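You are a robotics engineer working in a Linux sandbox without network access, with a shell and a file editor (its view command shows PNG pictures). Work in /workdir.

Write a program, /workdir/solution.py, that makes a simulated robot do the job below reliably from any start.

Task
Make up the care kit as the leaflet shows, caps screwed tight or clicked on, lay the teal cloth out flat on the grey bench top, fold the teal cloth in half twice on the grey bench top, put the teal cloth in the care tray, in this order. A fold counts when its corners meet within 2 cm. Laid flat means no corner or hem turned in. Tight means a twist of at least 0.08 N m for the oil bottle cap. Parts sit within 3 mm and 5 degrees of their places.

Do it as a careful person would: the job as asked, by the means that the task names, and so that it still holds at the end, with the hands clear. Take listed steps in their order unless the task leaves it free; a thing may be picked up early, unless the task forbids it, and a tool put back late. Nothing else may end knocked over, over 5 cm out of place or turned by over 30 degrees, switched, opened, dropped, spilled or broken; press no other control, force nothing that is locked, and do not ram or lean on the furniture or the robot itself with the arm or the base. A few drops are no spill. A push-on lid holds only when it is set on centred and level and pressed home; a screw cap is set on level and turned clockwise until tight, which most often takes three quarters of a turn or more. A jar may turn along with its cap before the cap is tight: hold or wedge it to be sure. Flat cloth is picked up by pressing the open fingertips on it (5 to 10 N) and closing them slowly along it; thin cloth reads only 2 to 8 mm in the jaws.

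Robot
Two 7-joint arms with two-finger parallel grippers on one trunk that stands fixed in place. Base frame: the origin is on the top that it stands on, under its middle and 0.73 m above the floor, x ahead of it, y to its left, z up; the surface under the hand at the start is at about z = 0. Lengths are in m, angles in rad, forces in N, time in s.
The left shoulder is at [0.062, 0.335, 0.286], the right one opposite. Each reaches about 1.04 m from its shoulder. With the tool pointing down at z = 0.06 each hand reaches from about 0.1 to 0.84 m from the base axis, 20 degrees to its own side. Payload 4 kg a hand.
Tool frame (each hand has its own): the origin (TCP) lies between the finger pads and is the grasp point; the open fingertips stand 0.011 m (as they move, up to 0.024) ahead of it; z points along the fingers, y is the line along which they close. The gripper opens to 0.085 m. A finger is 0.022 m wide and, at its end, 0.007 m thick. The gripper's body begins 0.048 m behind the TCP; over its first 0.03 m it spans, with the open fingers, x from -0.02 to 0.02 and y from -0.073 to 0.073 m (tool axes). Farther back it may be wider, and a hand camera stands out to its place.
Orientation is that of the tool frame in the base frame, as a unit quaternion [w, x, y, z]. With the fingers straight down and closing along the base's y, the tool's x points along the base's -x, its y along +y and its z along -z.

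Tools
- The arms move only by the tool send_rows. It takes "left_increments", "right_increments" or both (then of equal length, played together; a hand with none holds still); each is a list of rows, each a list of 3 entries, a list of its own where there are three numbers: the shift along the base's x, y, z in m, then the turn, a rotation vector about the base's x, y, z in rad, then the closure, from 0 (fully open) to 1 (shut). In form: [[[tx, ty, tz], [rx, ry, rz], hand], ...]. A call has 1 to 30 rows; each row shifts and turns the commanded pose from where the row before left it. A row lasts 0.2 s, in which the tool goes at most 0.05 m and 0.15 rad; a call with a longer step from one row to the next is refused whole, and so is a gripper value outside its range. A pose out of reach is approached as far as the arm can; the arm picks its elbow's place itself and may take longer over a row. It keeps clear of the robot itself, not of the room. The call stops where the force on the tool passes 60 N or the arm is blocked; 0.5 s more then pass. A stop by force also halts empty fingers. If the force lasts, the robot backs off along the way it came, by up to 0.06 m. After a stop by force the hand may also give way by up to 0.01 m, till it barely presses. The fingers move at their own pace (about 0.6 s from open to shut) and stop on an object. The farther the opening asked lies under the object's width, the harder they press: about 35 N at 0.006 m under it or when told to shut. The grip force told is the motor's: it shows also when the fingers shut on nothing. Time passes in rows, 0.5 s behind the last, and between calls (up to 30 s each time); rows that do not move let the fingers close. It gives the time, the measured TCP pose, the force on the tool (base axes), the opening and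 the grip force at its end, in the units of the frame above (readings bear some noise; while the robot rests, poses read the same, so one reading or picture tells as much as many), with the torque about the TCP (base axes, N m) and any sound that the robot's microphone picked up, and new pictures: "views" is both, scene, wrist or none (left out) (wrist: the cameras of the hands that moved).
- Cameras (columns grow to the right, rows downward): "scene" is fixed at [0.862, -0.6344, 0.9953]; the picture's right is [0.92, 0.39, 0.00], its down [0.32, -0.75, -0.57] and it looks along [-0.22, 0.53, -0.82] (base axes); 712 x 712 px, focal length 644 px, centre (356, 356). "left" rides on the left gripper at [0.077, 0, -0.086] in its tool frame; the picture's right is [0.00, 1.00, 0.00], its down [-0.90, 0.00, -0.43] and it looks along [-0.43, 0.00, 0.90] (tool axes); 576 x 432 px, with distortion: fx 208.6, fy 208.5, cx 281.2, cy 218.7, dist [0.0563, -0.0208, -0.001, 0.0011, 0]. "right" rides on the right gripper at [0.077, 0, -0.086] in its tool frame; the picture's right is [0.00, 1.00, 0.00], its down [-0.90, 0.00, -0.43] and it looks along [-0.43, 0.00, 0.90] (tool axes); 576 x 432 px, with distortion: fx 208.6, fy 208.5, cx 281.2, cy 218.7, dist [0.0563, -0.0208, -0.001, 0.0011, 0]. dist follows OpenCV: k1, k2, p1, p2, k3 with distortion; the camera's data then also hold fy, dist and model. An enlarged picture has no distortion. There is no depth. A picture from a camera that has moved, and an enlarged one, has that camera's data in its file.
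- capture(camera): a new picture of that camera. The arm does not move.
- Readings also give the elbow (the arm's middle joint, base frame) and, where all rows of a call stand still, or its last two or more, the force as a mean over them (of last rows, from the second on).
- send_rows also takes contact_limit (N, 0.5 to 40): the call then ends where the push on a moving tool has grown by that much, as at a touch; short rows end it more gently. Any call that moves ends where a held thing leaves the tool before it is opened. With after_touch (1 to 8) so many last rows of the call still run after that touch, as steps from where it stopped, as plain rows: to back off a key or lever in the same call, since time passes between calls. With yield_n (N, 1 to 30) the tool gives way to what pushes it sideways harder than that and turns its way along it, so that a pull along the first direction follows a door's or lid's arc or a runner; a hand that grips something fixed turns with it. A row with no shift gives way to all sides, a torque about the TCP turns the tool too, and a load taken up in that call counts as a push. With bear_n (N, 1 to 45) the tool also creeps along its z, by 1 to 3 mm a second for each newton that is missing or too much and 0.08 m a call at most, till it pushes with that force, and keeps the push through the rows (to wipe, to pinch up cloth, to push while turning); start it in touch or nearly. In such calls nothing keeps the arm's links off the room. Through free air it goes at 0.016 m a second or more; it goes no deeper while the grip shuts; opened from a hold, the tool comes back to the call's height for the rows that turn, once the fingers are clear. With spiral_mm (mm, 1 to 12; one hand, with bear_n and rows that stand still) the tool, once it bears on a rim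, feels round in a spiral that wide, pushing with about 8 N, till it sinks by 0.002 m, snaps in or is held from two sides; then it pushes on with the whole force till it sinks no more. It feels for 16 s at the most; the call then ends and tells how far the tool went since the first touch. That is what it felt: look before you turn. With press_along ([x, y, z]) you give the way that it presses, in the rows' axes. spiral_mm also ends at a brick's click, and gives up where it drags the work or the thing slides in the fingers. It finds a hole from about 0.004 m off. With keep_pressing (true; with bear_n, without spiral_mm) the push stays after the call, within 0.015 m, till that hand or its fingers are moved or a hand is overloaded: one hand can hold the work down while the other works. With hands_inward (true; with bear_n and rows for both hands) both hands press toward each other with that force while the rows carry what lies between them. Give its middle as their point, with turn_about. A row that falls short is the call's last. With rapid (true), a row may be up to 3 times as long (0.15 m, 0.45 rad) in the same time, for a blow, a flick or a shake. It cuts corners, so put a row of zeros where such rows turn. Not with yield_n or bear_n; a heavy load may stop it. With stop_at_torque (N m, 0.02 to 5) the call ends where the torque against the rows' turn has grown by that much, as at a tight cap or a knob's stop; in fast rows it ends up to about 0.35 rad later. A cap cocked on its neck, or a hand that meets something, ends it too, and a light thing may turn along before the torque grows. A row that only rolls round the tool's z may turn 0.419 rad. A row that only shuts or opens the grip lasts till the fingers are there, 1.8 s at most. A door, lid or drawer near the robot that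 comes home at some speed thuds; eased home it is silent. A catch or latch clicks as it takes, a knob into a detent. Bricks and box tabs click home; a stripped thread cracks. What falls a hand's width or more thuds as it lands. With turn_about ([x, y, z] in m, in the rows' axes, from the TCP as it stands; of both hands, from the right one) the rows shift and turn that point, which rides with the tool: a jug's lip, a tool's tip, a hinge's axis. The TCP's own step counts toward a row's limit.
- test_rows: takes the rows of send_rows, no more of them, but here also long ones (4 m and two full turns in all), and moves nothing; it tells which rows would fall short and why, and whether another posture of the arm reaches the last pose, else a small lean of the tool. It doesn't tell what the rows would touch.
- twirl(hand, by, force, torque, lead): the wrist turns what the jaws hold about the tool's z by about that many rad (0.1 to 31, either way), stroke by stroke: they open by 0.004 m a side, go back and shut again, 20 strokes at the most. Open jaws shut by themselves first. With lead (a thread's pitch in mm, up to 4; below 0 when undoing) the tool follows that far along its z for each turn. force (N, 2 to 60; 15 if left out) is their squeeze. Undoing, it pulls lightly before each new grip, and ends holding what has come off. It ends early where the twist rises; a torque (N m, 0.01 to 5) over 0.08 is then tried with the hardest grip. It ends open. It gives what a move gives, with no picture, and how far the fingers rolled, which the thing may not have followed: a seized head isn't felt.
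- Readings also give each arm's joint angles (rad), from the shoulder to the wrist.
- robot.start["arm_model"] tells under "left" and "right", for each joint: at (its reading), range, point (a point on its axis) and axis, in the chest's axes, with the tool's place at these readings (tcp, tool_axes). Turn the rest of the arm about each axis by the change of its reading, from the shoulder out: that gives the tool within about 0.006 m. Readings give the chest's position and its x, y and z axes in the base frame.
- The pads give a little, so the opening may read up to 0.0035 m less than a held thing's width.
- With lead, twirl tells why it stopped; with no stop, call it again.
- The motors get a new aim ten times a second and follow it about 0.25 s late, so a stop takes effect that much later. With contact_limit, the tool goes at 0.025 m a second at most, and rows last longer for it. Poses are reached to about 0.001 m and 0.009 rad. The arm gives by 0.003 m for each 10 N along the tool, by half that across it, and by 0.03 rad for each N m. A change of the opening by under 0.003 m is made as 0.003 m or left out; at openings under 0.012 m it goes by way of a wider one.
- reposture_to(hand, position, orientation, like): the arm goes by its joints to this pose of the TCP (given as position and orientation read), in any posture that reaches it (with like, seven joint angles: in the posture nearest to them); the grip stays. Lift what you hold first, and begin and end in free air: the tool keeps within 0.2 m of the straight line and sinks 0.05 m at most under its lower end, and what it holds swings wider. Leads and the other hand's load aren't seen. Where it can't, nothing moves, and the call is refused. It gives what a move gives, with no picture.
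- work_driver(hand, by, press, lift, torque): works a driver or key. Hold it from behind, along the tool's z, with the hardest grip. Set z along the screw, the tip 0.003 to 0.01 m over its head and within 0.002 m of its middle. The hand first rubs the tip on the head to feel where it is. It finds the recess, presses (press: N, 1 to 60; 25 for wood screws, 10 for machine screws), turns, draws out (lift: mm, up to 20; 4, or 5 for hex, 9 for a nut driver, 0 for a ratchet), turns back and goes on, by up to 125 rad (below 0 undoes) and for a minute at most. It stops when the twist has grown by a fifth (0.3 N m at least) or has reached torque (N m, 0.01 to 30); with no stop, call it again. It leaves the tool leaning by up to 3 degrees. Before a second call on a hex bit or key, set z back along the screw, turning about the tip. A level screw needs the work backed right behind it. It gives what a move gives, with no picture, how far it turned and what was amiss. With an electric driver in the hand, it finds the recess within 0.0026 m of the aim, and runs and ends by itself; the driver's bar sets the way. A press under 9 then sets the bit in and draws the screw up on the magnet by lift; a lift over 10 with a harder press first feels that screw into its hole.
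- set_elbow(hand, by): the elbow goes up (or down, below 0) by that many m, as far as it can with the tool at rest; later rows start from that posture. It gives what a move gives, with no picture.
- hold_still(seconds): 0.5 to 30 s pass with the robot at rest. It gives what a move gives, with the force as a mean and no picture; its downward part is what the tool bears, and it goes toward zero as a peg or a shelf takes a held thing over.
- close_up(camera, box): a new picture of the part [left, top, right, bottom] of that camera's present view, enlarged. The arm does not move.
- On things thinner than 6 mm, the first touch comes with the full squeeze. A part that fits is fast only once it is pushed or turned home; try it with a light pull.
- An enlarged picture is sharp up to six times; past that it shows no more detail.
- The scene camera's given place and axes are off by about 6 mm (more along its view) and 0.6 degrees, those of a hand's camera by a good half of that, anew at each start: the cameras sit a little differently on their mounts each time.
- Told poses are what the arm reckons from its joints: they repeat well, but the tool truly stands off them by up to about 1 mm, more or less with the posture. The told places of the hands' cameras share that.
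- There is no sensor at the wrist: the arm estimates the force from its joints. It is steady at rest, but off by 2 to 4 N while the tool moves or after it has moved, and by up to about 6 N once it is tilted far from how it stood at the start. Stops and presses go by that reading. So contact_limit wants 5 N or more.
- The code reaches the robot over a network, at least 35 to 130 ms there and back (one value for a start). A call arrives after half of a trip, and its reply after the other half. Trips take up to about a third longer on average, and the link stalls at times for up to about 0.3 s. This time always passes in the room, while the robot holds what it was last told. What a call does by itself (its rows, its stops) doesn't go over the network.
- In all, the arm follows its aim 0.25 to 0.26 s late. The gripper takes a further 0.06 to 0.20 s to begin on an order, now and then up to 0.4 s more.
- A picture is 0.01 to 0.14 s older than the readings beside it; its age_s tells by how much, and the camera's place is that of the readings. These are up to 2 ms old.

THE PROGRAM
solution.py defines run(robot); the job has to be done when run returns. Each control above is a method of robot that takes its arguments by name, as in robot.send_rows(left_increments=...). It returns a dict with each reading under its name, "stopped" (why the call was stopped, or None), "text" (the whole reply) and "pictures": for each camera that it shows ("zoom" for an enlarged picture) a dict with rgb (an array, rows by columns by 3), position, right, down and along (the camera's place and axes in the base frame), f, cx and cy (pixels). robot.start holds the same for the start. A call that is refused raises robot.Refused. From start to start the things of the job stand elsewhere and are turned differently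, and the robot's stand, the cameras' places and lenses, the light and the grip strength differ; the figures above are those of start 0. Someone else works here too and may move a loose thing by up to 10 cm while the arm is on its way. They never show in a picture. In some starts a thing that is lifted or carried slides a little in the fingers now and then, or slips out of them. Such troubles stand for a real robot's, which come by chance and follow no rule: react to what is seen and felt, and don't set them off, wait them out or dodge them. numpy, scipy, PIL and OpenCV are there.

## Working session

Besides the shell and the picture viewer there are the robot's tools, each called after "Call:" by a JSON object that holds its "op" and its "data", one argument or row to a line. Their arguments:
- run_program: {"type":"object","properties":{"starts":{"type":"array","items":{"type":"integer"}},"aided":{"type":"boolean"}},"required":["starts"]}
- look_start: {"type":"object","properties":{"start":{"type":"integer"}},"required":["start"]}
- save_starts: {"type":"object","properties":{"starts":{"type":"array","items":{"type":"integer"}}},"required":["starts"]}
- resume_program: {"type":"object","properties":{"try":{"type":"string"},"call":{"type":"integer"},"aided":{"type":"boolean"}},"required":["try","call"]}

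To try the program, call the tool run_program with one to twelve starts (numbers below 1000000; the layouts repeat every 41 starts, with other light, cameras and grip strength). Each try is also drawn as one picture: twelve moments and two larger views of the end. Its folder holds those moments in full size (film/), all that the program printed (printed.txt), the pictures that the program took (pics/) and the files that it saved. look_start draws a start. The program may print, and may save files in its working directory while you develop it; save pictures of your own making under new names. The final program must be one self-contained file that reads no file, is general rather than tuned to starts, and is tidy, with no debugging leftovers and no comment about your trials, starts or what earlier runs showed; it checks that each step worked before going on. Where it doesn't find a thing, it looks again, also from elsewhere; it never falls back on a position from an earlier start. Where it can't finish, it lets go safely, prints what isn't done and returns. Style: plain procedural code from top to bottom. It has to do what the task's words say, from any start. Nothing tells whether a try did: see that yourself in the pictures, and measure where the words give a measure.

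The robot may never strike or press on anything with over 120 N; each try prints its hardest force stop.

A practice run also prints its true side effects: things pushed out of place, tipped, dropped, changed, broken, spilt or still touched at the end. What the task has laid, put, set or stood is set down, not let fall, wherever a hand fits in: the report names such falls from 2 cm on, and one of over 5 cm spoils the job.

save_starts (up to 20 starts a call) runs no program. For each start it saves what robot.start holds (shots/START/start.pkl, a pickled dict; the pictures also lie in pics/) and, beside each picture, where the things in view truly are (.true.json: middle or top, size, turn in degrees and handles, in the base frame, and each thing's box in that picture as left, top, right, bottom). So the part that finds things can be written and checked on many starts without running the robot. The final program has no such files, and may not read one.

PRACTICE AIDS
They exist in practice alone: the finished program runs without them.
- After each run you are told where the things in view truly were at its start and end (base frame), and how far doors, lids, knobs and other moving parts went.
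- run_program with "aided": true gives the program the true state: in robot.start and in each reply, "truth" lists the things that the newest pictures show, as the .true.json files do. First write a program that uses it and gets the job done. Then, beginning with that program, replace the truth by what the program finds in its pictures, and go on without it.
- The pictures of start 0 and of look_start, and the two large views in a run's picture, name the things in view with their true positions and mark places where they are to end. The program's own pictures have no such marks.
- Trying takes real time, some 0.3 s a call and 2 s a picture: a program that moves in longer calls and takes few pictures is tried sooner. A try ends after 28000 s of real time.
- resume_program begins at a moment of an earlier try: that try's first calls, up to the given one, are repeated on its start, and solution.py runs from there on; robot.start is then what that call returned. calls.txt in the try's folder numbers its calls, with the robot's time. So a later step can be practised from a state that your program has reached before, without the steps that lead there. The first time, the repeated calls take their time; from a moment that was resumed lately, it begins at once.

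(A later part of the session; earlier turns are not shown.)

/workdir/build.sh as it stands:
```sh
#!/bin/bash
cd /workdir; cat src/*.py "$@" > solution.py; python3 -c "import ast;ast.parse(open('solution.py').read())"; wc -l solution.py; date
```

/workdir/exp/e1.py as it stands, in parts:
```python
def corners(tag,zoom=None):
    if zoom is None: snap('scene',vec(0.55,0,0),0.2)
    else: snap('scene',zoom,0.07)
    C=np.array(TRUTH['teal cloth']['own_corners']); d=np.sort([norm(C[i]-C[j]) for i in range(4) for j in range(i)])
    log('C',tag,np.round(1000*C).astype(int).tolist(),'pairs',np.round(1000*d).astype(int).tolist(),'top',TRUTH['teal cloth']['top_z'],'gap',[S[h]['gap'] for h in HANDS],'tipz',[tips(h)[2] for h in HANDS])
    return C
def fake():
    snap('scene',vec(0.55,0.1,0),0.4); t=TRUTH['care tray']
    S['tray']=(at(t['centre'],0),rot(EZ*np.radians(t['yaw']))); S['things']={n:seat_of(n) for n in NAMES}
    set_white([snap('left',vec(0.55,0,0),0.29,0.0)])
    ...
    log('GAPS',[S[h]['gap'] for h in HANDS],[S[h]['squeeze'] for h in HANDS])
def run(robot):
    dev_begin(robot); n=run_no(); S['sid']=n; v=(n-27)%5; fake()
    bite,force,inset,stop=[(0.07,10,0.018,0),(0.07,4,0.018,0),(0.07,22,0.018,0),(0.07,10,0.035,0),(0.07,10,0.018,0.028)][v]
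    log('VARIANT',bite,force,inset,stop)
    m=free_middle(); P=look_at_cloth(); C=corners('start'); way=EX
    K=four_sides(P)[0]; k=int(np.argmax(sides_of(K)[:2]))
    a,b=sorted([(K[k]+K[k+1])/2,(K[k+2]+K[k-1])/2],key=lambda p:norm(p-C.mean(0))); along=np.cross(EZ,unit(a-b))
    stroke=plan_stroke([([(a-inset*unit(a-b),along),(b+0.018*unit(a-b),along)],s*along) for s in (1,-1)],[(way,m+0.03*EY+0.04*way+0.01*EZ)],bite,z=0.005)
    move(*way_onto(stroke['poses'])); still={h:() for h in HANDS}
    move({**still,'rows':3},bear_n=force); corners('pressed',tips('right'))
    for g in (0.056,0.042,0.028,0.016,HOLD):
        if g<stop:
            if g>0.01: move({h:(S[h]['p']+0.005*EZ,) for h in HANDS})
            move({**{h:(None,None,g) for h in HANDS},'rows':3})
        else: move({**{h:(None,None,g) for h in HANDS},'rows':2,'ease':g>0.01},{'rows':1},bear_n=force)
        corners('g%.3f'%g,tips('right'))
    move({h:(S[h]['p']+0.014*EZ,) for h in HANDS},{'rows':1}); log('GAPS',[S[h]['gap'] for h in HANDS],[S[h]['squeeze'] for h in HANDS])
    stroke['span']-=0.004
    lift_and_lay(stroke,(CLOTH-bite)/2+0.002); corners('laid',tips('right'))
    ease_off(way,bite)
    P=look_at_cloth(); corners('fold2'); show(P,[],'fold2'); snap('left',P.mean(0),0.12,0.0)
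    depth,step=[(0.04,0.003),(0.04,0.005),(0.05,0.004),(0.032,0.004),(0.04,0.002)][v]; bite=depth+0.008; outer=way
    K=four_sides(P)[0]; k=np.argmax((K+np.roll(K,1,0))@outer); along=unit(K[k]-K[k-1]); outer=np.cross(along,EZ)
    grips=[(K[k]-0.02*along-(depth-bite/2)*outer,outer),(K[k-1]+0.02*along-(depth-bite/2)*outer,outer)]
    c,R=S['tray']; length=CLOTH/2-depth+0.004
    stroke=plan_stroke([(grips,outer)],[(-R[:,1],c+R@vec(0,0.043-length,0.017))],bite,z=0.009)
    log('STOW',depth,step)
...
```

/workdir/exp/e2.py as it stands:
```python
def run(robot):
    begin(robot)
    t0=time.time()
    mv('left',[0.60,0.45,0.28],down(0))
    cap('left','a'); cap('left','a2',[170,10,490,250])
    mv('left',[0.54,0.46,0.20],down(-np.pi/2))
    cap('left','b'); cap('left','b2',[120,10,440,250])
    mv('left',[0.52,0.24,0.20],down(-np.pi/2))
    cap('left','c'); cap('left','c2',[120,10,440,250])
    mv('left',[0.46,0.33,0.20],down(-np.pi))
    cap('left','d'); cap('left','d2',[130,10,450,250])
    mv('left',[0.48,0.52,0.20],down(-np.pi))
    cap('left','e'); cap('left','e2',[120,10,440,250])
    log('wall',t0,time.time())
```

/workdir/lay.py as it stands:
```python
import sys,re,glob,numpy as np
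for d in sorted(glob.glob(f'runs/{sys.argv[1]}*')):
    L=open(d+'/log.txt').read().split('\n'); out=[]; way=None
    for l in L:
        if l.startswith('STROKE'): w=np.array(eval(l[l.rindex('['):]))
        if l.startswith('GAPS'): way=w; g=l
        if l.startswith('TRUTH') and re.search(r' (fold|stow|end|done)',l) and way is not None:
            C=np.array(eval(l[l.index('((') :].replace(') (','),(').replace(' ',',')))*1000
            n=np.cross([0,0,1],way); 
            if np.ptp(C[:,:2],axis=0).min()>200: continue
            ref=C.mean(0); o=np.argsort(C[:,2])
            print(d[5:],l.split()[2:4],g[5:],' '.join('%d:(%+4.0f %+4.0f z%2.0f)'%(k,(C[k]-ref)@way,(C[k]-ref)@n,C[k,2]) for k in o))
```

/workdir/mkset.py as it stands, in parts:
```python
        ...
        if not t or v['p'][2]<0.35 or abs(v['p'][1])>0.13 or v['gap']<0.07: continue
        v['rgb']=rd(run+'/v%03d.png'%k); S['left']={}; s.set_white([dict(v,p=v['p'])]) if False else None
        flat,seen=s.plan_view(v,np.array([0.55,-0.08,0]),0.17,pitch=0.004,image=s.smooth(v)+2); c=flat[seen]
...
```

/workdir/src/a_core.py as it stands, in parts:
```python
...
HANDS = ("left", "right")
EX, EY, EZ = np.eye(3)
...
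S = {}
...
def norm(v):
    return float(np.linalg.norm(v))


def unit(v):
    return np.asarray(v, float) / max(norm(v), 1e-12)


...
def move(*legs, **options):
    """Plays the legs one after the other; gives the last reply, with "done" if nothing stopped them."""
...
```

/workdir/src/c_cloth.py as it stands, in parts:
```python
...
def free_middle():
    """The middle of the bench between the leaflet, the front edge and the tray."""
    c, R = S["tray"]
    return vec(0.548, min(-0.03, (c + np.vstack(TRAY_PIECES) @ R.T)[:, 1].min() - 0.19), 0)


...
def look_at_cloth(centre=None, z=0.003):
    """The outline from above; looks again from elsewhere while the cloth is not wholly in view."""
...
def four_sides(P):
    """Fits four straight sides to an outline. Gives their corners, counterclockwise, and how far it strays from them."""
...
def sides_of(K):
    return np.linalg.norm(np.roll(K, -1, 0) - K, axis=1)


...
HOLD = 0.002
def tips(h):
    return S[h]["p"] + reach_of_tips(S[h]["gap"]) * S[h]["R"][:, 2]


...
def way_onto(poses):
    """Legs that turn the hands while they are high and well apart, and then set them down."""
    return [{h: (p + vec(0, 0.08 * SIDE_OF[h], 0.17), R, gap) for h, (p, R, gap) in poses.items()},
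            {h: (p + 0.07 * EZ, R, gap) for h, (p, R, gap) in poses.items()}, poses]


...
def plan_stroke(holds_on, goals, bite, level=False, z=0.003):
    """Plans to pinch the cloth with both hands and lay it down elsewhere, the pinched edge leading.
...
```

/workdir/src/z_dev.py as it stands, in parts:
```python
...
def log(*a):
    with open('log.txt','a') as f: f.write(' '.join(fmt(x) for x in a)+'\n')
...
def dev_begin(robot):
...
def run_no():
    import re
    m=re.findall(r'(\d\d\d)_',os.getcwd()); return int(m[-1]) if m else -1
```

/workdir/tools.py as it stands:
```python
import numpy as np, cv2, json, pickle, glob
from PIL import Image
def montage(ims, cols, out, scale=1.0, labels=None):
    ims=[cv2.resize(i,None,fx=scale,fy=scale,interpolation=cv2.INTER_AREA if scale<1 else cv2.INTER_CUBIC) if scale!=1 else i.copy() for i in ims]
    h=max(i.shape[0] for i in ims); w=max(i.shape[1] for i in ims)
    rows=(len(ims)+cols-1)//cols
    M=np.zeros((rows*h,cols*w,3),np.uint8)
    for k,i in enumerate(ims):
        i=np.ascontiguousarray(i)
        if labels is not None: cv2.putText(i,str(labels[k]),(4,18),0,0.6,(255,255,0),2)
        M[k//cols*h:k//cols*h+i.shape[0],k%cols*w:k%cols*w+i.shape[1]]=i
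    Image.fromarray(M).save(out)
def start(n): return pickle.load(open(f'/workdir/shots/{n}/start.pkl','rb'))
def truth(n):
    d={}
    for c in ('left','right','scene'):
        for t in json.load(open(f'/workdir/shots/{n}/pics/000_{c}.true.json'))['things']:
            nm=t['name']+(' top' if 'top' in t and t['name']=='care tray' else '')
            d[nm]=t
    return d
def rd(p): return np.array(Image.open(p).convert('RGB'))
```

```bash
cd /workdir && cat > mv.py <<'E'
import sys,glob,numpy as np,cv2
from PIL import Image
run=sys.argv[1]; size=int(sys.argv[2]); ids=sys.argv[3:]
d=glob.glob('/workdir/runs/%s*'%run)[0]
fs=[]
for i in ids:
    if i=='plans': fs+=sorted(glob.glob(d+'/d*plan.png'))
    elif '-' in i: a,b=map(int,i.split('-')); fs+=[d+'/v%03d.png'%k for k in range(a,b+1)]
    else: fs.append(d+'/v%03d.png'%int(i))
ims=[]
for f in fs:
    try: im=np.array(Image.open(f).convert('RGB'))
    except Exception: continue
    im=np.clip(im*(120/max(np.median(im),1)),0,255).astype(np.uint8)
    s=size/max(im.shape[:2]); im=cv2.resize(im,None,fx=s,fy=s,interpolation=cv2.INTER_AREA)
    c=np.zeros((size,size,3),np.uint8); c[:im.shape[0],:im.shape[1]]=im[:size,:size]; cv2.putText(c,f.split('/')[-1][:4],(3,16),0,0.55,(255,255,0),2); ims.append(c)
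n=max(1,1600//size)
while len(ims)%n and len(ims)>n: ims.append(np.zeros_like(ims[0]))
Image.fromarray(np.vstack([np.hstack(ims[i:i+n]) for i in range(0,len(ims),n)])).save('/workdir/tmp/m.png')
E
grep -n "snap\|^C \|mv" runs/027*/log.txt | cut -c1-260 | tail -42; python3 mv.py 027 320 8-25
```

```text
24:C g0.016 ((662 89 1) (664 83 1) (423 62 1) (424 63 7)) pairs (6 6 239 241 241 242) top 0.032 gap (0.0156 0.016) tipz (0.0036 0.0027)
25:  mv t=243.5 w=1050 (l 3 [0.5411, 0.054, 0.0269] e [1.1, 0.4, -0.4] gap 0.004 9.6 F [1.8, 0.3, 9.1] q7 -1.817 ) (r 3 [0.5506, -0.0511, 0.0262] e [-0.2, -0.2, -0.2] gap 0.0044 9.1 F [-1.9, 0.4, 9.1] q7 -1.833 )
26:  snap 10 scene
27:C g0.002 ((656 88 1) (658 82 1) (425 61 1) (425 62 7)) pairs (6 6 233 233 234 234) top 0.032 gap (0.004 0.0044) tipz (0.003 0.0023)
28:  mv t=245.4 w=1064 (l 2 [0.538, 0.0553, 0.0335] e [-3.1, 1.3, -7.4] gap 0.004 9.3 F [3.1, -1.0, -1.4] q7 -1.82 ) (r 2 [0.5499, -0.0526, 0.0337] e [-0.7, -1.5, -6.5] gap 0.004 7.2 F [0.2, 0.8, 0.8] q7 -1.831 )
30:  mv t=247.7 w=1079 (l 8 [0.4945, 0.0533, 0.1751] e [-0.3, -0.2, 0.7] gap 0.004 8.8 F [-1.0, -1.9, -0.9] q7 -1.864 ) (r 8 [0.4943, -0.0538, 0.1745] e [-0.5, -0.3, 0.1] gap 0.004 7.5 F [0.4, -0.2, 1.7] q7 -1.984 )
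31:  mv t=249.9 w=1093 (l 8 [0.4185, 0.0535, 0.1747] e [-0.0, -0.0, 0.3] gap 0.004 9.4 F [1.3, -1.0, -3.1] q7 -1.946 ) (r 8 [0.4181, -0.0539, 0.1742] e [-0.4, -0.4, -0.2] gap 0.004 7.3 F [-1.1, 0.0, 1.4] q7 -2.066 )
32:  snap 11 scene
33:  mv t=253.2 w=1117 (l 9 [0.5883, 0.0535, 0.0356] e [0.3, -0.0, 0.7] gap 0.004 9.6 F [-0.9, -0.2, 1.2] q7 -1.747 ) (r 9 [0.5874, -0.054, 0.0345] e [-0.6, -0.5, -0.4] gap 0.004 7.0 F [0.7, -0.2, 0.4] q7 -1.885 )
34:  snap 12 scene
35:C laid ((482 78 2) (472 71 2) (471 76 3) (470 73 8)) pairs (5 6 7 11 12 14) top 0.039 gap (0.004 0.004) tipz (0.0117 0.0106)
36:  mv t=255.6 w=1132 (l 6 [0.6357, 0.0539, 0.0389] e [-0.6, 0.4, -0.7] gap 0.042 0.1 F [-0.9, -0.9, -1.3] q7 -1.758 ) (r 6 [0.6353, -0.0547, 0.0384] e [-0.1, -0.7, -0.1] gap 0.042 0.1 F [-0.2, 0.3, -1.3] q7 -1.871 )
37:  mv t=257.2 w=1136 (l 5 [0.6356, 0.1047, 0.2292] e [-0.1, 0.8, 0.3] gap 0.042 0.0 F [1.2, -2.6, -0.3] q7 -1.756 ) (r 5 [0.6351, -0.1053, 0.2291] e [-0.2, -0.6, 0.7] gap 0.042 0.1 F [-1.1, -0.5, -0.4] q7 -1.85 )
38:  mv t=260.8 w=1141 (l 12 [0.5208, -0.0296, 0.3432] e [-0.2, 0.4, -0.8] gap 0.0852 0.0 F [0.0, 0.0, 0.6] q7 -0.649 ) (r 12 [0.4192, -0.4503, 0.2795] e [-0.8, -0.3, -0.5] gap 0.0852 0.0 F [0.2, 0.4, -0.5] q7 0.183 )
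39:  snap 13 left
40:  snap 14 scene
41:C fold2 ((482 78 2) (472 71 2) (471 76 3) (470 74 9)) pairs (5 6 8 11 12 14) top 0.014 gap (0.0852 0.0852) tipz (0.3323 0.2686)
43:  snap 15 left
46:  mv t=265.5 w=1152 (l 16 [0.5991, 0.0553, 0.0289] e [0.3, 0.7, -0.7] gap 0.0484 0.1 F [-1.0, -0.1, 1.1] q7 -1.724 ) (r 16 [0.5958, -0.0567, 0.0297] e [-1.1, 0.2, 0.1] gap 0.0484 0.0 F [0.5, 0.9, 0.3] q7 -1.871 )
47:  mv t=266.7 w=1156 (l 3 [0.5991, 0.0555, 0.0249] e [0.3, 0.9, -4.7] gap 0.0484 0.1 F [-1.6, -1.1, 0.8] q7 -1.723 ) (r 3 [0.5958, -0.0559, 0.0234] e [-1.1, 1.0, -6.2] gap 0.0484 0.6 F [-1.4, 0.8, 2.5] q7 -1.871 )
48:  snap 16 scene
49:C pressed ((482 78 2) (472 71 2) (471 76 3) (470 74 9)) pairs (5 6 8 11 12 14) top 0.014 gap (0.0484 0.0484) tipz (0.004 0.0025)
50:  mv t=268.0 w=1166 (l 3 [0.5923, 0.0542, 0.0262] e [1.4, -0.7, -0.7] gap 0.0308 0.3 F [2.7, -0.6, 4.4] q7 -1.737 ) (r 3 [0.592, -0.0561, 0.0256] e [2.9, 0.8, 0.2] gap 0.0304 1.3 F [0.8, -0.4, 4.8] q7 -1.869 )
51:  snap 17 scene
52:C half ((484 79 1) (474 72 2) (474 77 3) (473 75 8)) pairs (5 5 7 10 12 14) top 0.022 gap (0.0308 0.0304) tipz (0.0033 0.0027)
53:  mv t=270.9 w=1194 (l 8 [0.5769, 0.0535, 0.0271] e [-0.6, -1.7, -1.0] gap 0.0064 15.3 F [1.8, -1.3, 5.3] q7 -1.737 ) (r 8 [0.5749, -0.0568, 0.0263] e [-0.8, -0.0, -1.2] gap 0.0108 20.1 F [1.5, 0.0, 5.7] q7 -1.866 )
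54:  snap 18 scene
55:C shut ((486 89 1) (476 84 2) (479 89 3) (478 88 8)) pairs (5 6 7 7 11 11) top 0.029 gap (0.0064 0.0108) tipz (0.0034 0.0026)
56:  mv t=272.9 w=1211 (l 2 [0.575, 0.0551, 0.0363] e [-1.9, 1.6, -4.8] gap 0.0064 14.9 F [-0.2, -2.0, -2.9] q7 -1.742 ) (r 2 [0.5719, -0.057, 0.035] e [-3.0, -0.2, -5.3] gap 0.01 17.8 F [-0.8, 0.3, -0.9] q7 -1.868 )
58:  mv t=276.4 w=1248 (l 14 [0.5318, 0.3461, 0.2063] e [-0.1, 0.5, -0.1] gap 0.0064 15.7 F [0.3, -2.2, -1.8] q7 -1.276 ) (r 14 [0.5317, 0.2332, 0.207] e [0.2, 0.5, -0.2] gap 0.01 17.9 F [0.2, -0.6, 0.3] q7 -2.276 )
59:  mv t=278.4 w=1262 (l 7 [0.4692, 0.3441, 0.1832] e [0.0, 0.6, -0.2] gap 0.0064 15.0 F [1.0, -0.4, -1.4] q7 -1.251 ) (r 7 [0.4713, 0.2328, 0.1843] e [0.3, -0.0, 0.2] gap 0.01 17.7 F [-1.3, -0.2, 2.0] q7 -2.354 )
60:  snap 19 scene
61:  mv t=280.7 w=1283 (l 8 [0.6093, 0.3483, 0.0412] e [0.7, -0.0, -0.7] gap 0.006 14.9 F [-0.2, -0.4, 0.5] q7 -1.203 ) (r 8 [0.6065, 0.2348, 0.0428] e [-0.2, 0.2, 0.3] gap 0.01 17.8 F [1.4, -1.1, 0.5] q7 -2.155 )
62:  snap 20 scene
63:C in tray ((513 380 7) (509 370 8) (509 374 9) (507 375 15)) pairs (4 6 7 9 11 11) top 0.043 gap (0.006 0.01) tipz (0.0173 0.0209)
64:  mv t=282.3 w=1295 (l 4 [0.6295, 0.3493, 0.041] e [0.2, 0.3, -0.2] gap 0.044 0.0 F [0.2, -0.3, -0.1] q7 -1.222 ) (r 4 [0.6265, 0.2351, 0.0427] e [0.0, -0.4, -0.1] gap 0.044 0.0 F [-1.3, -1.3, 0.4] q7 -2.147 )
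65:  mv t=284.7 w=1299 (l 5 [0.6299, 0.3998, 0.2309] e [0.4, 0.5, -0.1] gap 0.044 0.0 F [-0.2, -1.5, -0.7] q7 -1.25 ) (r 5 [0.6262, 0.1849, 0.2327] e [-0.3, -0.2, -0.0] gap 0.044 0.1 F [-1.4, -1.3, 0.9] q7 -2.133 )
66:  mv t=289.5 w=1306 (l 15 [0.552, 0.2945, 0.3445] e [1.0, 1.3, 0.5] gap 0.0848 0.1 F [-0.3, 0.5, -0.9] q7 -0.058 ) (r 15 [0.4208, -0.4497, 0.2805] e [0.8, 0.3, 0.5] gap 0.0852 0.1 F [0.0, -0.3, -2.1] q7 0.251 )
67:  snap 21 left
68:  snap 22 scene
69:C end ((515 381 8) (511 372 8) (511 376 8) (508 376 14)) pairs (4 6 7 8 10 10) top 0.028 gap (0.0848 0.0852) tipz (0.3334 0.2696)
71:  snap 23 left
```

View /workdir/tmp/m.png

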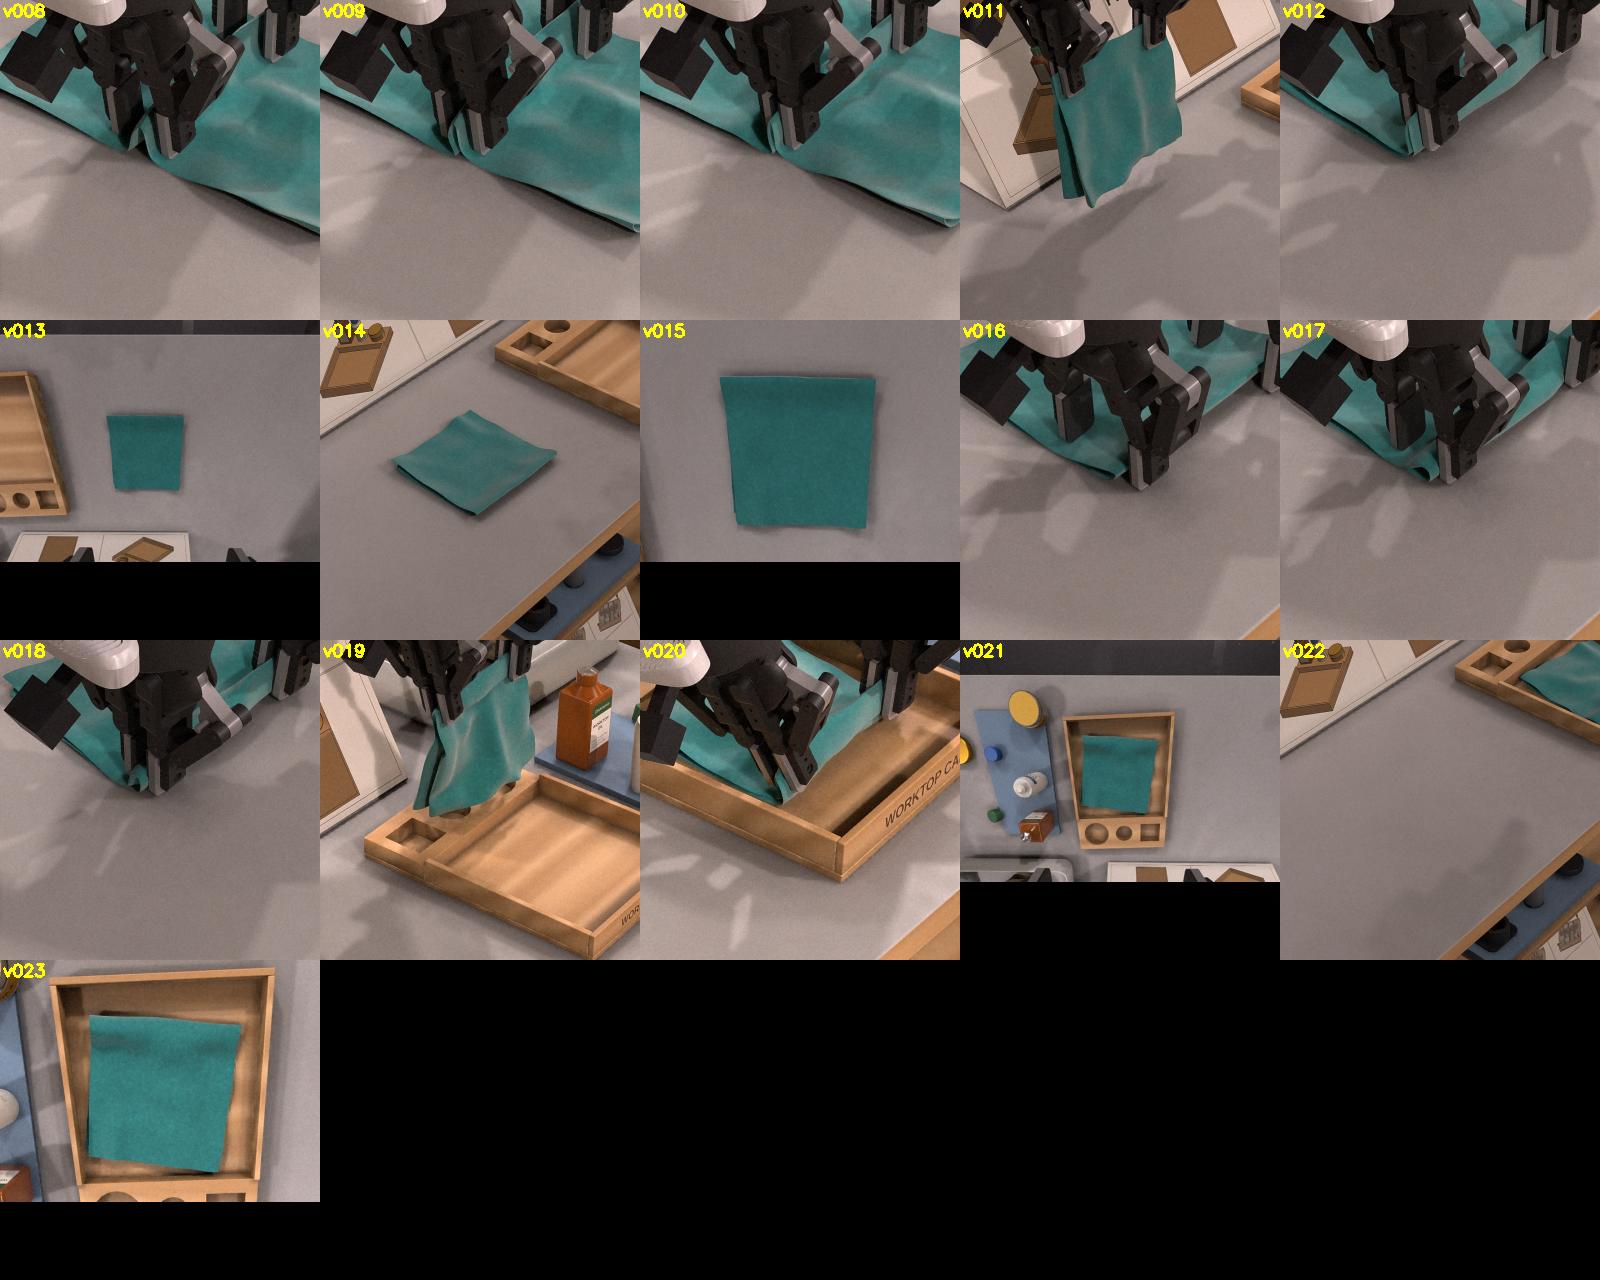

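```bash
cd /workdir && python3 lay.py 026 2>&1 | tail -30; python3 - <<'E'
s=open('/workdir/exp/e1.py').read()
s=s[:s.index('def run(robot)')]+'''def run(robot):
    dev_begin(robot); n=run_no(); S['sid']=n; fake()
    m=free_middle(); P=look_at_cloth(); C=corners('start'); way=EX
    K=four_sides(P)[0]; k=int(np.argmax(sides_of(K)[:2]))
    a,b=sorted([(K[k]+K[k+1])/2,(K[k+2]+K[k-1])/2],key=lambda p:norm(p-C.mean(0))); along=np.cross(EZ,unit(a-b))
    first=True
    for off,(bite,force,per,wait) in zip((0,0.037,-0.037,0.07,-0.07,0.018,-0.018),[(0.058,10,0.012,0),(0.058,10,0.005,0),(0.058,4,0.012,0),(0.058,20,0.012,0),(0.058,10,0.012,5),(0.045,10,0.005,5),(0.058,10,0.012,0)]):
        log('VARIANT',bite,force,per,wait)
        stroke=plan_stroke([([(a+off*along-0.018*unit(a-b),along),(b+off*along+0.018*unit(a-b),along)],s*along) for s in (1,-1)],[(way,m+0.03*EY+0.04*way+0.01*EZ)],bite,z=0.005)
        if not stroke: continue
        move(*way_onto(stroke['poses'])[0 if first else 2:]); still={h:() for h in HANDS}; first=False
        C0=corners('before')
        move({**still, "rows": 3+wait}, {**{h: (None, None, 0.016) for h in HANDS}, "rows": round((bite-0.016)/per), "ease": True},
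         {**{h: (None, None, HOLD) for h in HANDS}, "rows": 5}, bear_n=force)
        C1=corners('shut',tips('left')); log('MOVED',np.round(1000*(C1-C0)@along))
        move({**still, "rows": 1},{**{h: (None, None, bite) for h in HANDS}, "rows": 8, "ease": True},{'rows':2}, bear_n=force)
        move({h:(S[h]['p']+0.025*EZ,) for h in HANDS})
    corners('end')
'''
open('/workdir/exp/e2.py','w').write(s)
E
./build.sh exp/e2.py
```

```text
026_start11 ['ends', 'A0.20'] (0.0025 0.0048) (32.1 13.2) 0.052 7 0:( +66 -115 z 1) 1:( +14  -38 z 1) 3:( -53  +43 z 1) 2:( -27 +111 z23)
026_start11 ['ends', 'A0.25'] (0.0039) (9.8) 0.052 7 1:( -12 +112 z 1) 2:( +14 -139 z 2) 0:(  -4 +148 z17) 3:(  +2 -120 z36)
026_start11 ['fold', '0.084'] (0.002 0.002) (16.0 16.7) 0.04 7 1:(  -0 +148 z 1) 0:(  +3 -148 z 4) 3:(  -2 -145 z 6) 2:(  -1 +146 z10)
026_start11 ['stow', '1'] (0.0036 0.0045) (6.9 11.2) 0.084 10 1:(  -4   -1 z 1) 2:(  +0   +2 z 1) 3:( +14   +7 z 9) 0:( -10   -9 z10)
026_start11 ['end', 'A0.18'] (0.0031 0.0095) (3.9 14.9) 0.054 10 1:( +21   +6 z 7) 2:( +12  -39 z 7) 0:( -28  +11 z21) 3:(  -5  +23 z27)
026_start12 ['fold', '0.058'] (0.002 0.002) (25.1 19.5) 0.04 7 0:(  -8 -149 z 1) 2:( +11 +150 z 1) 3:(  -3 -144 z 1) 1:(  +1 +143 z 3)
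026_start12 ['stow', '0'] (0.0103 0.0117) (38.4 36.3) 0.058 10 2:( -22  +22 z 1) 0:( +11  -12 z 3) 3:(  -7  +24 z 3) 1:( +19  -34 z 4)
026_start12 ['end', 'A0.25'] (0.004 0.0035) (11.5 6.5) 0.064 10 1:( +31  -42 z 7) 3:( -13  +31 z10) 0:(  -0   -9 z12) 2:( -18  +20 z25)
026_start14 ['ends', 'A0.31'] (0.006) (14.3) 0.052 7 0:( +14 +134 z 1) 2:( -82 -124 z 1) 3:( +73  -36 z 1) 1:(  -5  +26 z 2)
026_start14 ['fold', '0.084'] (0.002 0.002) (10.3 12.0) 0.04 7 1:(  +4 +148 z 1) 2:(  -0 -148 z 1) 0:(  -2 +148 z 2) 3:(  -2 -148 z 7)
026_start14 ['stow', '0'] (0.004 0.0036) (7.8 6.6) 0.084 10 0:(  +5   +7 z 2) 1:(  -3   -1 z 2) 2:(  -5   -5 z 2) 3:(  +4   -1 z10)
026_start14 ['end', 'A0.22'] (0.0056 0.0036) (10.2 5.2) 0.064 10 0:(  -2   +5 z 8) 1:(  -4   +1 z 9) 2:(  -4   -2 z12) 3:(  +9   -3 z14)
026_start17 ['fold', '0.084'] (0.002 0.002) (25.6 23.1) 0.04 7 0:(  +3 -149 z 1) 1:(  +1 +146 z 1) 2:(  -0 +147 z 1) 3:(  -3 -145 z 5)
026_start17 ['stow', '1'] (0.0032 0.0032) (7.3 8.4) 0.084 10 0:( -11   +4 z 1) 1:(  +3   -9 z 2) 2:(  +4   -5 z 2) 3:(  +3   +9 z 4)
026_start17 ['end', 'A0.20'] (0.0105 0.0035) (31.7 8.0) 0.054 10 0:( -19  +20 z 7) 1:(  -3   +8 z 7) 2:( +27  -55 z 7) 3:(  -5  +27 z 9)
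026_start2 ['ends', 'A0.39'] (0.004) (10.5) 0.052 7 1:( +52  -14 z 0) 3:( +73   -6 z 1) 0:( -30 +184 z 7) 2:( -95 -162 z21)
026_start2 ['ends', 'A0.33'] (0.0032) (9.6) 0.052 7 3:( -16   +6 z 1) 0:(  -3 -169 z 4) 1:(  +6  +11 z 5) 2:( +12 +152 z15)
026_start25 ['ends', 'A0.23'] (0.004 0.0055) (8.4 20.2) 0.052 7 1:( -42  +25 z 1) 2:( +51 -120 z 1) 3:(  +8  -27 z 1) 0:( -18 +122 z 2)
026_start25 ['ends', 'A0.45'] (0.002) (10.8) 0.052 7 1:( +51  -16 z 1) 2:( -12 -171 z 1) 3:( -47  -21 z 1) 0:(  +7 +209 z 8)
026_start25 ['fold', '0.070'] (0.002 0.0024) (24.8 6.6) 0.04 7 3:( +10 -133 z 1) 2:(  -6 -152 z 1) 1:(  -5 +140 z 3) 0:(  +1 +145 z 4)
026_start25 ['stow', '1'] (0.0033 0.0033) (7.0 6.4) 0.07 10 0:( -10   -4 z 1) 1:(  +8   +6 z 1) 2:(  -5   +8 z 2) 3:(  +8  -10 z 2)
026_start25 ['end', 'A0.19'] (0.0055 0.0033) (19.1 7.0) 0.054 10 0:( -11   +4 z 7) 1:(  +6   +7 z 7) 2:(  -3   +4 z 9) 3:(  +9  -15 z 9)
026_start4 ['ends', 'A0.23'] (0.0035 0.0064) (4.1 17.0) 0.052 7 0:( -13 +106 z 1) 1:( -35  +33 z 2) 2:( +83  -90 z 2) 3:( -35  -48 z 3)
026_start6 ['ends', 'A0.21'] (0.0019 0.0053) (9.9 13.4) 0.052 7 1:( +33  -34 z 1) 2:( -60 +146 z 1) 0:( +42 -100 z 4) 3:( -15  -14 z14)
026_start6 ['ends', 'A0.25'] (0.0032) (5.6) 0.052 7 3:( -32  +67 z 1) 2:(  +4  +50 z 2) 0:( +30   +7 z 3) 1:(  -2 -124 z 6)
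026_start7 ['fold', '0.070'] (0.0019 0.0019) (16.9 17.5) 0.04 7 0:(  -4 +143 z 1) 3:(  -4 +145 z 2) 1:( +13 -141 z 3) 2:(  -5 -147 z10)
026_start7 ['stow', '1'] (0.0031 0.0043) (9.2 15.0) 0.07 10 3:(  +9  +11 z 1) 0:(  +2   +9 z 2) 2:(  -4   +0 z10) 1:(  -8  -21 z13)
026_start7 ['end', 'A0.21'] (0.0031 0.0028) (7.9 19.6) 0.054 10 3:( +36  -35 z 6) 0:( -15  +23 z 7) 2:(  -8  +18 z20) 1:( -13   -7 z33)
026_start9 ['ends', 'A0.18'] (0.0019 0.0048) (0.0 11.8) 0.052 7 0:( -22  +84 z 1) 1:(  -2   +6 z 1) 2:( +86  -96 z 1) 3:( -62   +6 z21)
026_start9 ['ends', 'A0.34'] (0.0032) (7.1) 0.052 7 3:( -46 +160 z 1) 2:(  +5  -79 z 1) 1:( +13 -108 z 2) 0:( +28  +26 z 4)
1787 solution.py
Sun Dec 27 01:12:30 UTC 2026
```

Call:
{"op": "resume_program", "data": {
  "try": "026_start14",
  "call": 113,
  "aided": true
}}

```text
start 14: the program ran to its end; ended at 405 s after 62 calls; force stops 0; side effects: none; picture: runs/028_start14/film.png
truly, at the start (base frame, m): care tray middle [0.543, 0.292, 0.015], turned 92.0 degrees; beeswax tin middle [0.683, 0.454, 0.028], turned -80.0 degrees; wood soap bottle middle [0.56, 0.464, 0.054], turned 90.0 degrees; worktop oil bottle middle [0.476, 0.464, 0.061], turned 90.0 degrees; oil bottle cap middle [0.483, 0.576, 0.013], turned 5.0 degrees; soap bottle cap middle [0.612, 0.542, 0.018], turned -115.0 degrees; beeswax tin lid middle [0.62, 0.62, 0.007], turned -136.0 degrees; teal cloth middle [0.583, 0.059, 0.02], its own corners [[0.635, -0.045, 0.002], [0.607, 0.063, 0.004], [0.471, 0.118, 0.001], [0.634, 0.059, 0.049]], 19% lying open; grey bench top top [0.34, 0.113, 0.0], turned 90.0 degrees; care tray top [0.578, 0.293, 0.006], turned 92.0 degrees; worktop care leaflet middle [0.26, 0.112, 0.133], turned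 90.0 degrees; care goods board middle [0.56, 0.5, 0.004], turned 90.0 degrees; beige shorts middle [0.217, 0.555, 0.037], its own corners (two of the hem, then the upper outer ends) [[0.226, 0.606, 0.005], [0.107, 0.599, 0.005], [0.094, 0.49, 0.009], [0.244, 0.465, 0.007]], the middle of its top edge [0.139, 0.536, 0.005], 19% lying open; clothes tub middle [0.205, 0.561, 0.03], turned -180.0 degrees; laser bracket middle [0.76, 0.723, 0.311], slid to -0.0 (shut 0.0, open 0.16)
truly, at the end (base frame, m): care tray middle [0.543, 0.292, 0.015], turned 92.0 degrees; beeswax tin middle [0.683, 0.454, 0.028], turned -80.0 degrees; wood soap bottle middle [0.56, 0.464, 0.054], turned 90.0 degrees; worktop oil bottle middle [0.476, 0.464, 0.061], turned 90.0 degrees; oil bottle cap middle [0.483, 0.576, 0.013], turned 5.0 degrees; soap bottle cap middle [0.612, 0.542, 0.018], turned -115.0 degrees; beeswax tin lid middle [0.62, 0.62, 0.007], turned -136.0 degrees; teal cloth middle [0.595, 0.005, 0.006], its own corners [[0.691, 0.097, 0.001], [0.693, 0.092, 0.001], [0.48, 0.043, 0.001], [0.496, 0.054, 0.003]], 34% lying open; grey bench top top [0.34, 0.113, 0.0], turned 90.0 degrees; care tray top [0.578, 0.293, 0.006], turned 92.0 degrees; worktop care leaflet middle [0.26, 0.112, 0.133], turned 90.0 degrees; leg base middle [0.549, 0.115, -0.36], turned 90.0 degrees; leg tube middle [0.549, 0.207, -0.33], turned 90.0 degrees; unit bottom panel middle [0.435, -0.097, -0.379], turned 90.0 degrees; care goods board middle [0.56, 0.5, 0.004], turned 90.0 degrees
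truly, parts that move: laser bracket slides from 0 (shut) to 160 (open) mm: -0 at the start, -0 to -0 on the way, -0 at the end
```

```bash
cd /workdir && grep -v "^  \|STROKE" runs/028*/log.txt
```

```text
C start ((688 89 2) (689 83 1) (394 58 1) (394 60 7)) pairs (6 6 295 296 296 296) top 0.015 gap (0.0852 0.0848) tipz (0.3328 0.269)
VARIANT 0.058 10 0.012 0
C before ((688 89 2) (689 83 1) (394 58 1) (394 60 7)) pairs (6 6 295 296 296 296) top 0.013 gap (0.0584 0.058) tipz (0.0059 0.0053)
C shut ((671 86 1) (672 81 1) (415 58 1) (419 60 7)) pairs (5 7 253 254 258 258) top 0.022 gap (0.0108 0.0096) tipz (0.0034 0.0026)
MOVED [17.0, 17.0, -21.0, -25.0]
VARIANT 0.058 10 0.005 0
C before ((687 89 1) (689 84 1) (394 56 1) (398 57 5)) pairs (5 6 291 292 295 296) top 0.013 gap (0.0584 0.058) tipz (0.0064 0.0064)
C shut ((663 91 1) (665 86 1) (421 59 1) (434 63 7)) pairs (5 15 231 232 244 245) top 0.028 gap (0.0036 0.0104) tipz (0.0033 0.0026)
MOVED [24.0, 24.0, -27.0, -36.0]
VARIANT 0.058 4 0.012 0
C before ((683 93 1) (684 88 1) (395 53 2) (404 56 5)) pairs (5 10 281 282 291 291) top 0.012 gap (0.0592 0.0588) tipz (0.0059 0.0064)
C shut ((659 89 1) (661 85 1) (417 52 2) (428 57 5)) pairs (4 12 233 235 245 246) top 0.03 gap (0.0032 0.0036) tipz (0.0032 0.0023)
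MOVED [24.0, 23.0, -22.0, -24.0]
VARIANT 0.058 20 0.012 0
C before ((661 98 1) (659 95 1) (407 55 1) (419 59 7)) pairs (4 14 243 245 255 258) top 0.025 gap (0.058 0.058) tipz (0.006 0.0072)
C shut ((644 88 1) (642 85 1) (432 54 1) (444 57 3)) pairs (4 13 200 202 212 215) top 0.028 gap (0.0108 0.0048) tipz (0.0044 0.0025)
MOVED [18.0, 18.0, -25.0, -25.0]
VARIANT 0.058 10 0.012 5
C before ((684 104 2) (685 100 1) (526 65 1) (541 68 7)) pairs (4 16 148 148 163 163) top 0.031 gap (0.0584 0.0584) tipz (0.0062 0.0059)
C shut ((672 109 1) (675 103 1) (551 65 1) (570 71 7)) pairs (7 21 109 110 129 130) top 0.031 gap (0.0072 0.0076) tipz (0.0058 0.008)
MOVED [11.0, 10.0, -25.0, -29.0]
VARIANT 0.045 10 0.005 5
C before ((710 81 1) (711 78 1) (498 58 1) (501 63 3)) pairs (3 6 210 211 213 214) top 0.023 gap (0.0452 0.0452) tipz (0.0061 0.0061)
C shut ((700 85 1) (702 82 1) (488 43 1) (525 53 2)) pairs (4 38 178 179 216 218) top 0.026 gap (0.0052 0.006) tipz (0.0049 0.008)
MOVED [10.0, 9.0, 11.0, -23.0]
VARIANT 0.058 10 0.012 0
C before ((701 88 1) (703 84 1) (481 46 1) (507 53 2)) pairs (4 27 197 198 224 225) top 0.026 gap (0.0584 0.0584) tipz (0.0056 0.0063)
C shut ((683 89 1) (686 83 1) (506 56 1) (523 59 2)) pairs (7 17 163 165 180 182) top 0.03 gap (0.0064 0.006) tipz (0.0029 0.0026)
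MOVED [18.0, 17.0, -26.0, -17.0]
C end ((691 97 1) (693 92 1) (480 43 1) (496 54 3)) pairs (5 20 200 201 218 219) top 0.027 gap (0.0576 0.058) tipz (0.0198 0.0195)
```

```bash
cd /workdir && cat plans.py | head -30; python3 plans.py 026 0.27; python3 -c "
from PIL import Image; print(Image.open('/workdir/tmp/m.png').size)"
```

```text
import sys
from tools import *
ids=sys.argv[3].split(',') if len(sys.argv)>3 else None
ds=sorted(glob.glob(f'runs/{sys.argv[1]}*'),key=lambda d:int(''.join(c for c in d.split('start')[-1].split('_')[0] if c.isdigit()) or 0))
rows=[[rd(f) for f in sorted(glob.glob(d+'/d*plan*png'))] for d in ds if ids is None or d.split('start')[-1] in ids]
n=min(max(map(len,rows)),int(sys.argv[4]) if len(sys.argv)>4 else 9); ims=[]
for r in rows:
    for k in range(0,max(len(r),1),n): ims+=r[k:k+n]+[np.zeros((2,2,3),np.uint8)+0]*(n-len(r[k:k+n]))
ims=[i if i.shape[0]>2 else np.zeros((20,20,3),np.uint8) for i in ims]
montage(ims,n,'tmp/m.png',float(sys.argv[2]))
(1170, 3213)
```

View /workdir/tmp/m.png

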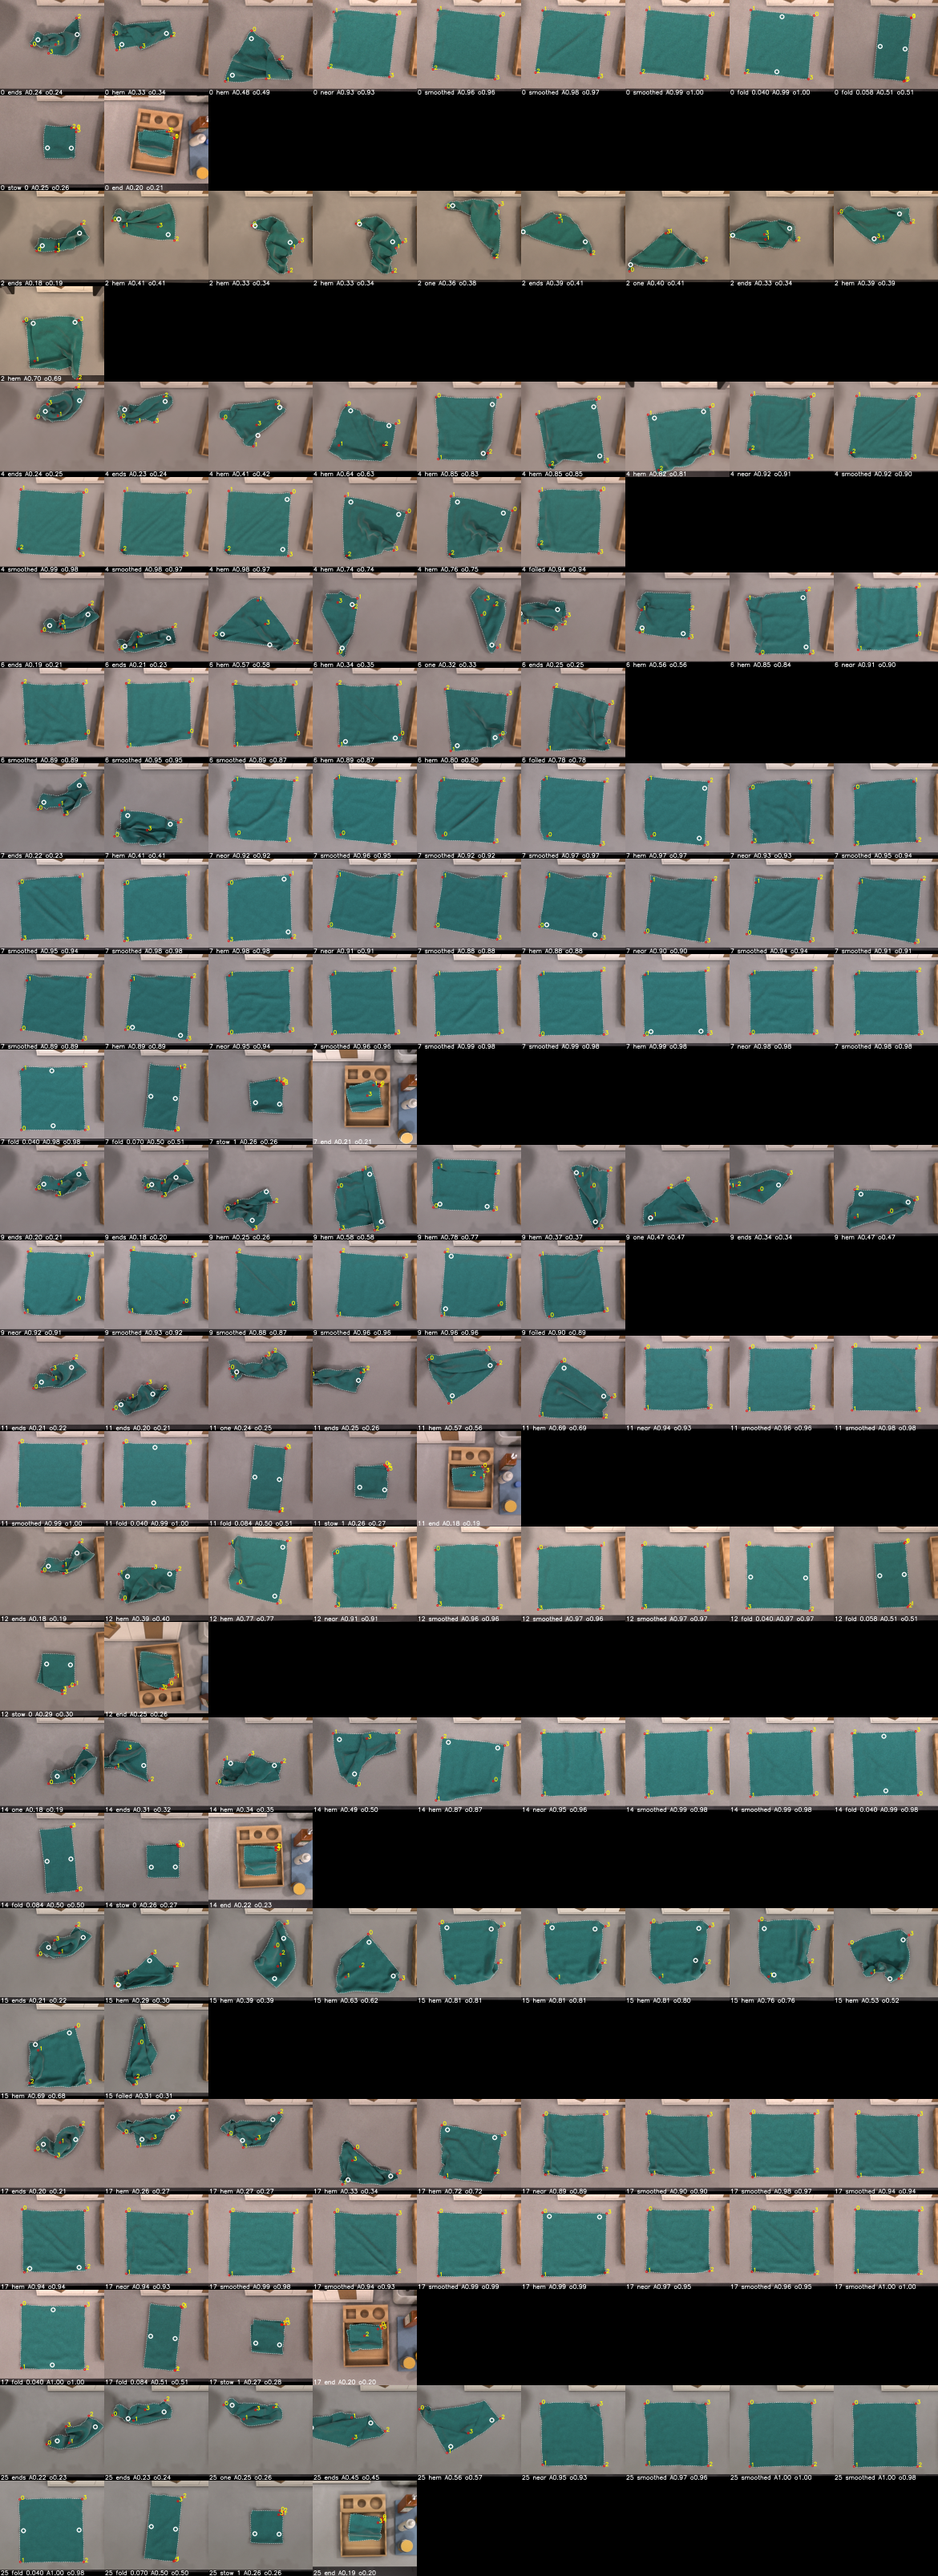

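```bash
cd /workdir && cat hs.py; cat zc.py; python3 hs.py 026 0.45 7:1:8 9:7:10 6:6:10; python3 -c "
from PIL import Image; print(Image.open('/workdir/tmp/m.png').size)"
```

```text
import sys,re,pickle,os
from tools import *
G={}; exec(open('/workdir/src/a_core.py').read(),G)
ims=[]
for spec in sys.argv[3:]:
    s,a,b=map(int,spec.split(':'))
    d=glob.glob(f'runs/{sys.argv[1]}_start{s}')[0]
    for i in range(a,b+1):
        if not os.path.exists(f'{d}/v{i:03d}.pkl'): continue
        v=pickle.load(open(f'{d}/v{i:03d}.pkl','rb'))
        if v['camera']!='scene': continue
        img=rd(f'{d}/v{i:03d}.png'); img=np.clip(img*1.5,0,255).astype(np.uint8).copy()
        for k,c in enumerate(v['truth']['teal cloth']['own_corners']):
            q=G['project'](v,np.array(c)); cv2.circle(img,(int(q[0]),int(q[1])),4,(255,0,0),2); cv2.putText(img,str(k),(int(q[0])+6,int(q[1])),0,0.9,(255,255,0),2)
        cv2.putText(img,f'{s} v{i}',(3,30),0,1,(255,255,255),2)
        ims.append(cv2.resize(img,(700,700)))
montage(ims,4,'tmp/m.png',float(sys.argv[2]))
import sys,re,pickle
from tools import *
G={}; exec(open('/workdir/src/a_core.py').read(),G)
ims=[]
for spec in sys.argv[2:]:
    s,k,a,b=map(int,spec.split(':'))
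    d=glob.glob(f'runs/{sys.argv[1]}_start{s}')[0]; row=[]
    for i in range(a,b+1):
        v=pickle.load(open(f'{d}/v{i:03d}.pkl','rb')); v['rgb']=rd(f'{d}/v{i:03d}.png')
        if v['camera']=='scene': continue
        c=np.array(v['truth']['teal cloth']['own_corners'][k]); m=np.mean(v['truth']['teal cloth']['own_corners'],0)
        c0=c+(m-c)*0.08
        img,_=G['plan_view'](v,c0,0.05,0.003,0.0004); img=np.clip(img*(110/np.median(img)),0,255).astype(np.uint8)
        q=((c-c0)[:2]+0.05)/0.0004; cv2.circle(img,(int(q[1]),int(q[0])),3,(255,0,0),1); cv2.putText(img,f'{s} v{i} z{c[2]*1000:.0f}',(3,20),0,0.6,(255,255,255),1)
        row.append(img)
    ims+=row+[np.zeros((20,20,3),np.uint8)]*(-len(row)%8)
montage(ims,8,'tmp/m.png',0.9)
(1260, 315)
```

View /workdir/tmp/m.png

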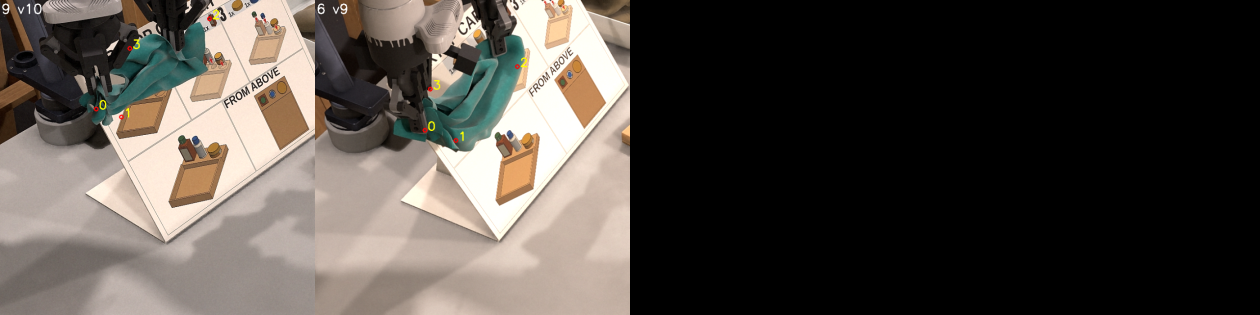

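```bash
cd /workdir && python3 hs.py 026 0.55 7:10:40 9:22:32 6:18:32; python3 -c "
from PIL import Image; print(Image.open('/workdir/tmp/m.png').size)"
```

```text
(1540, 1155)
```

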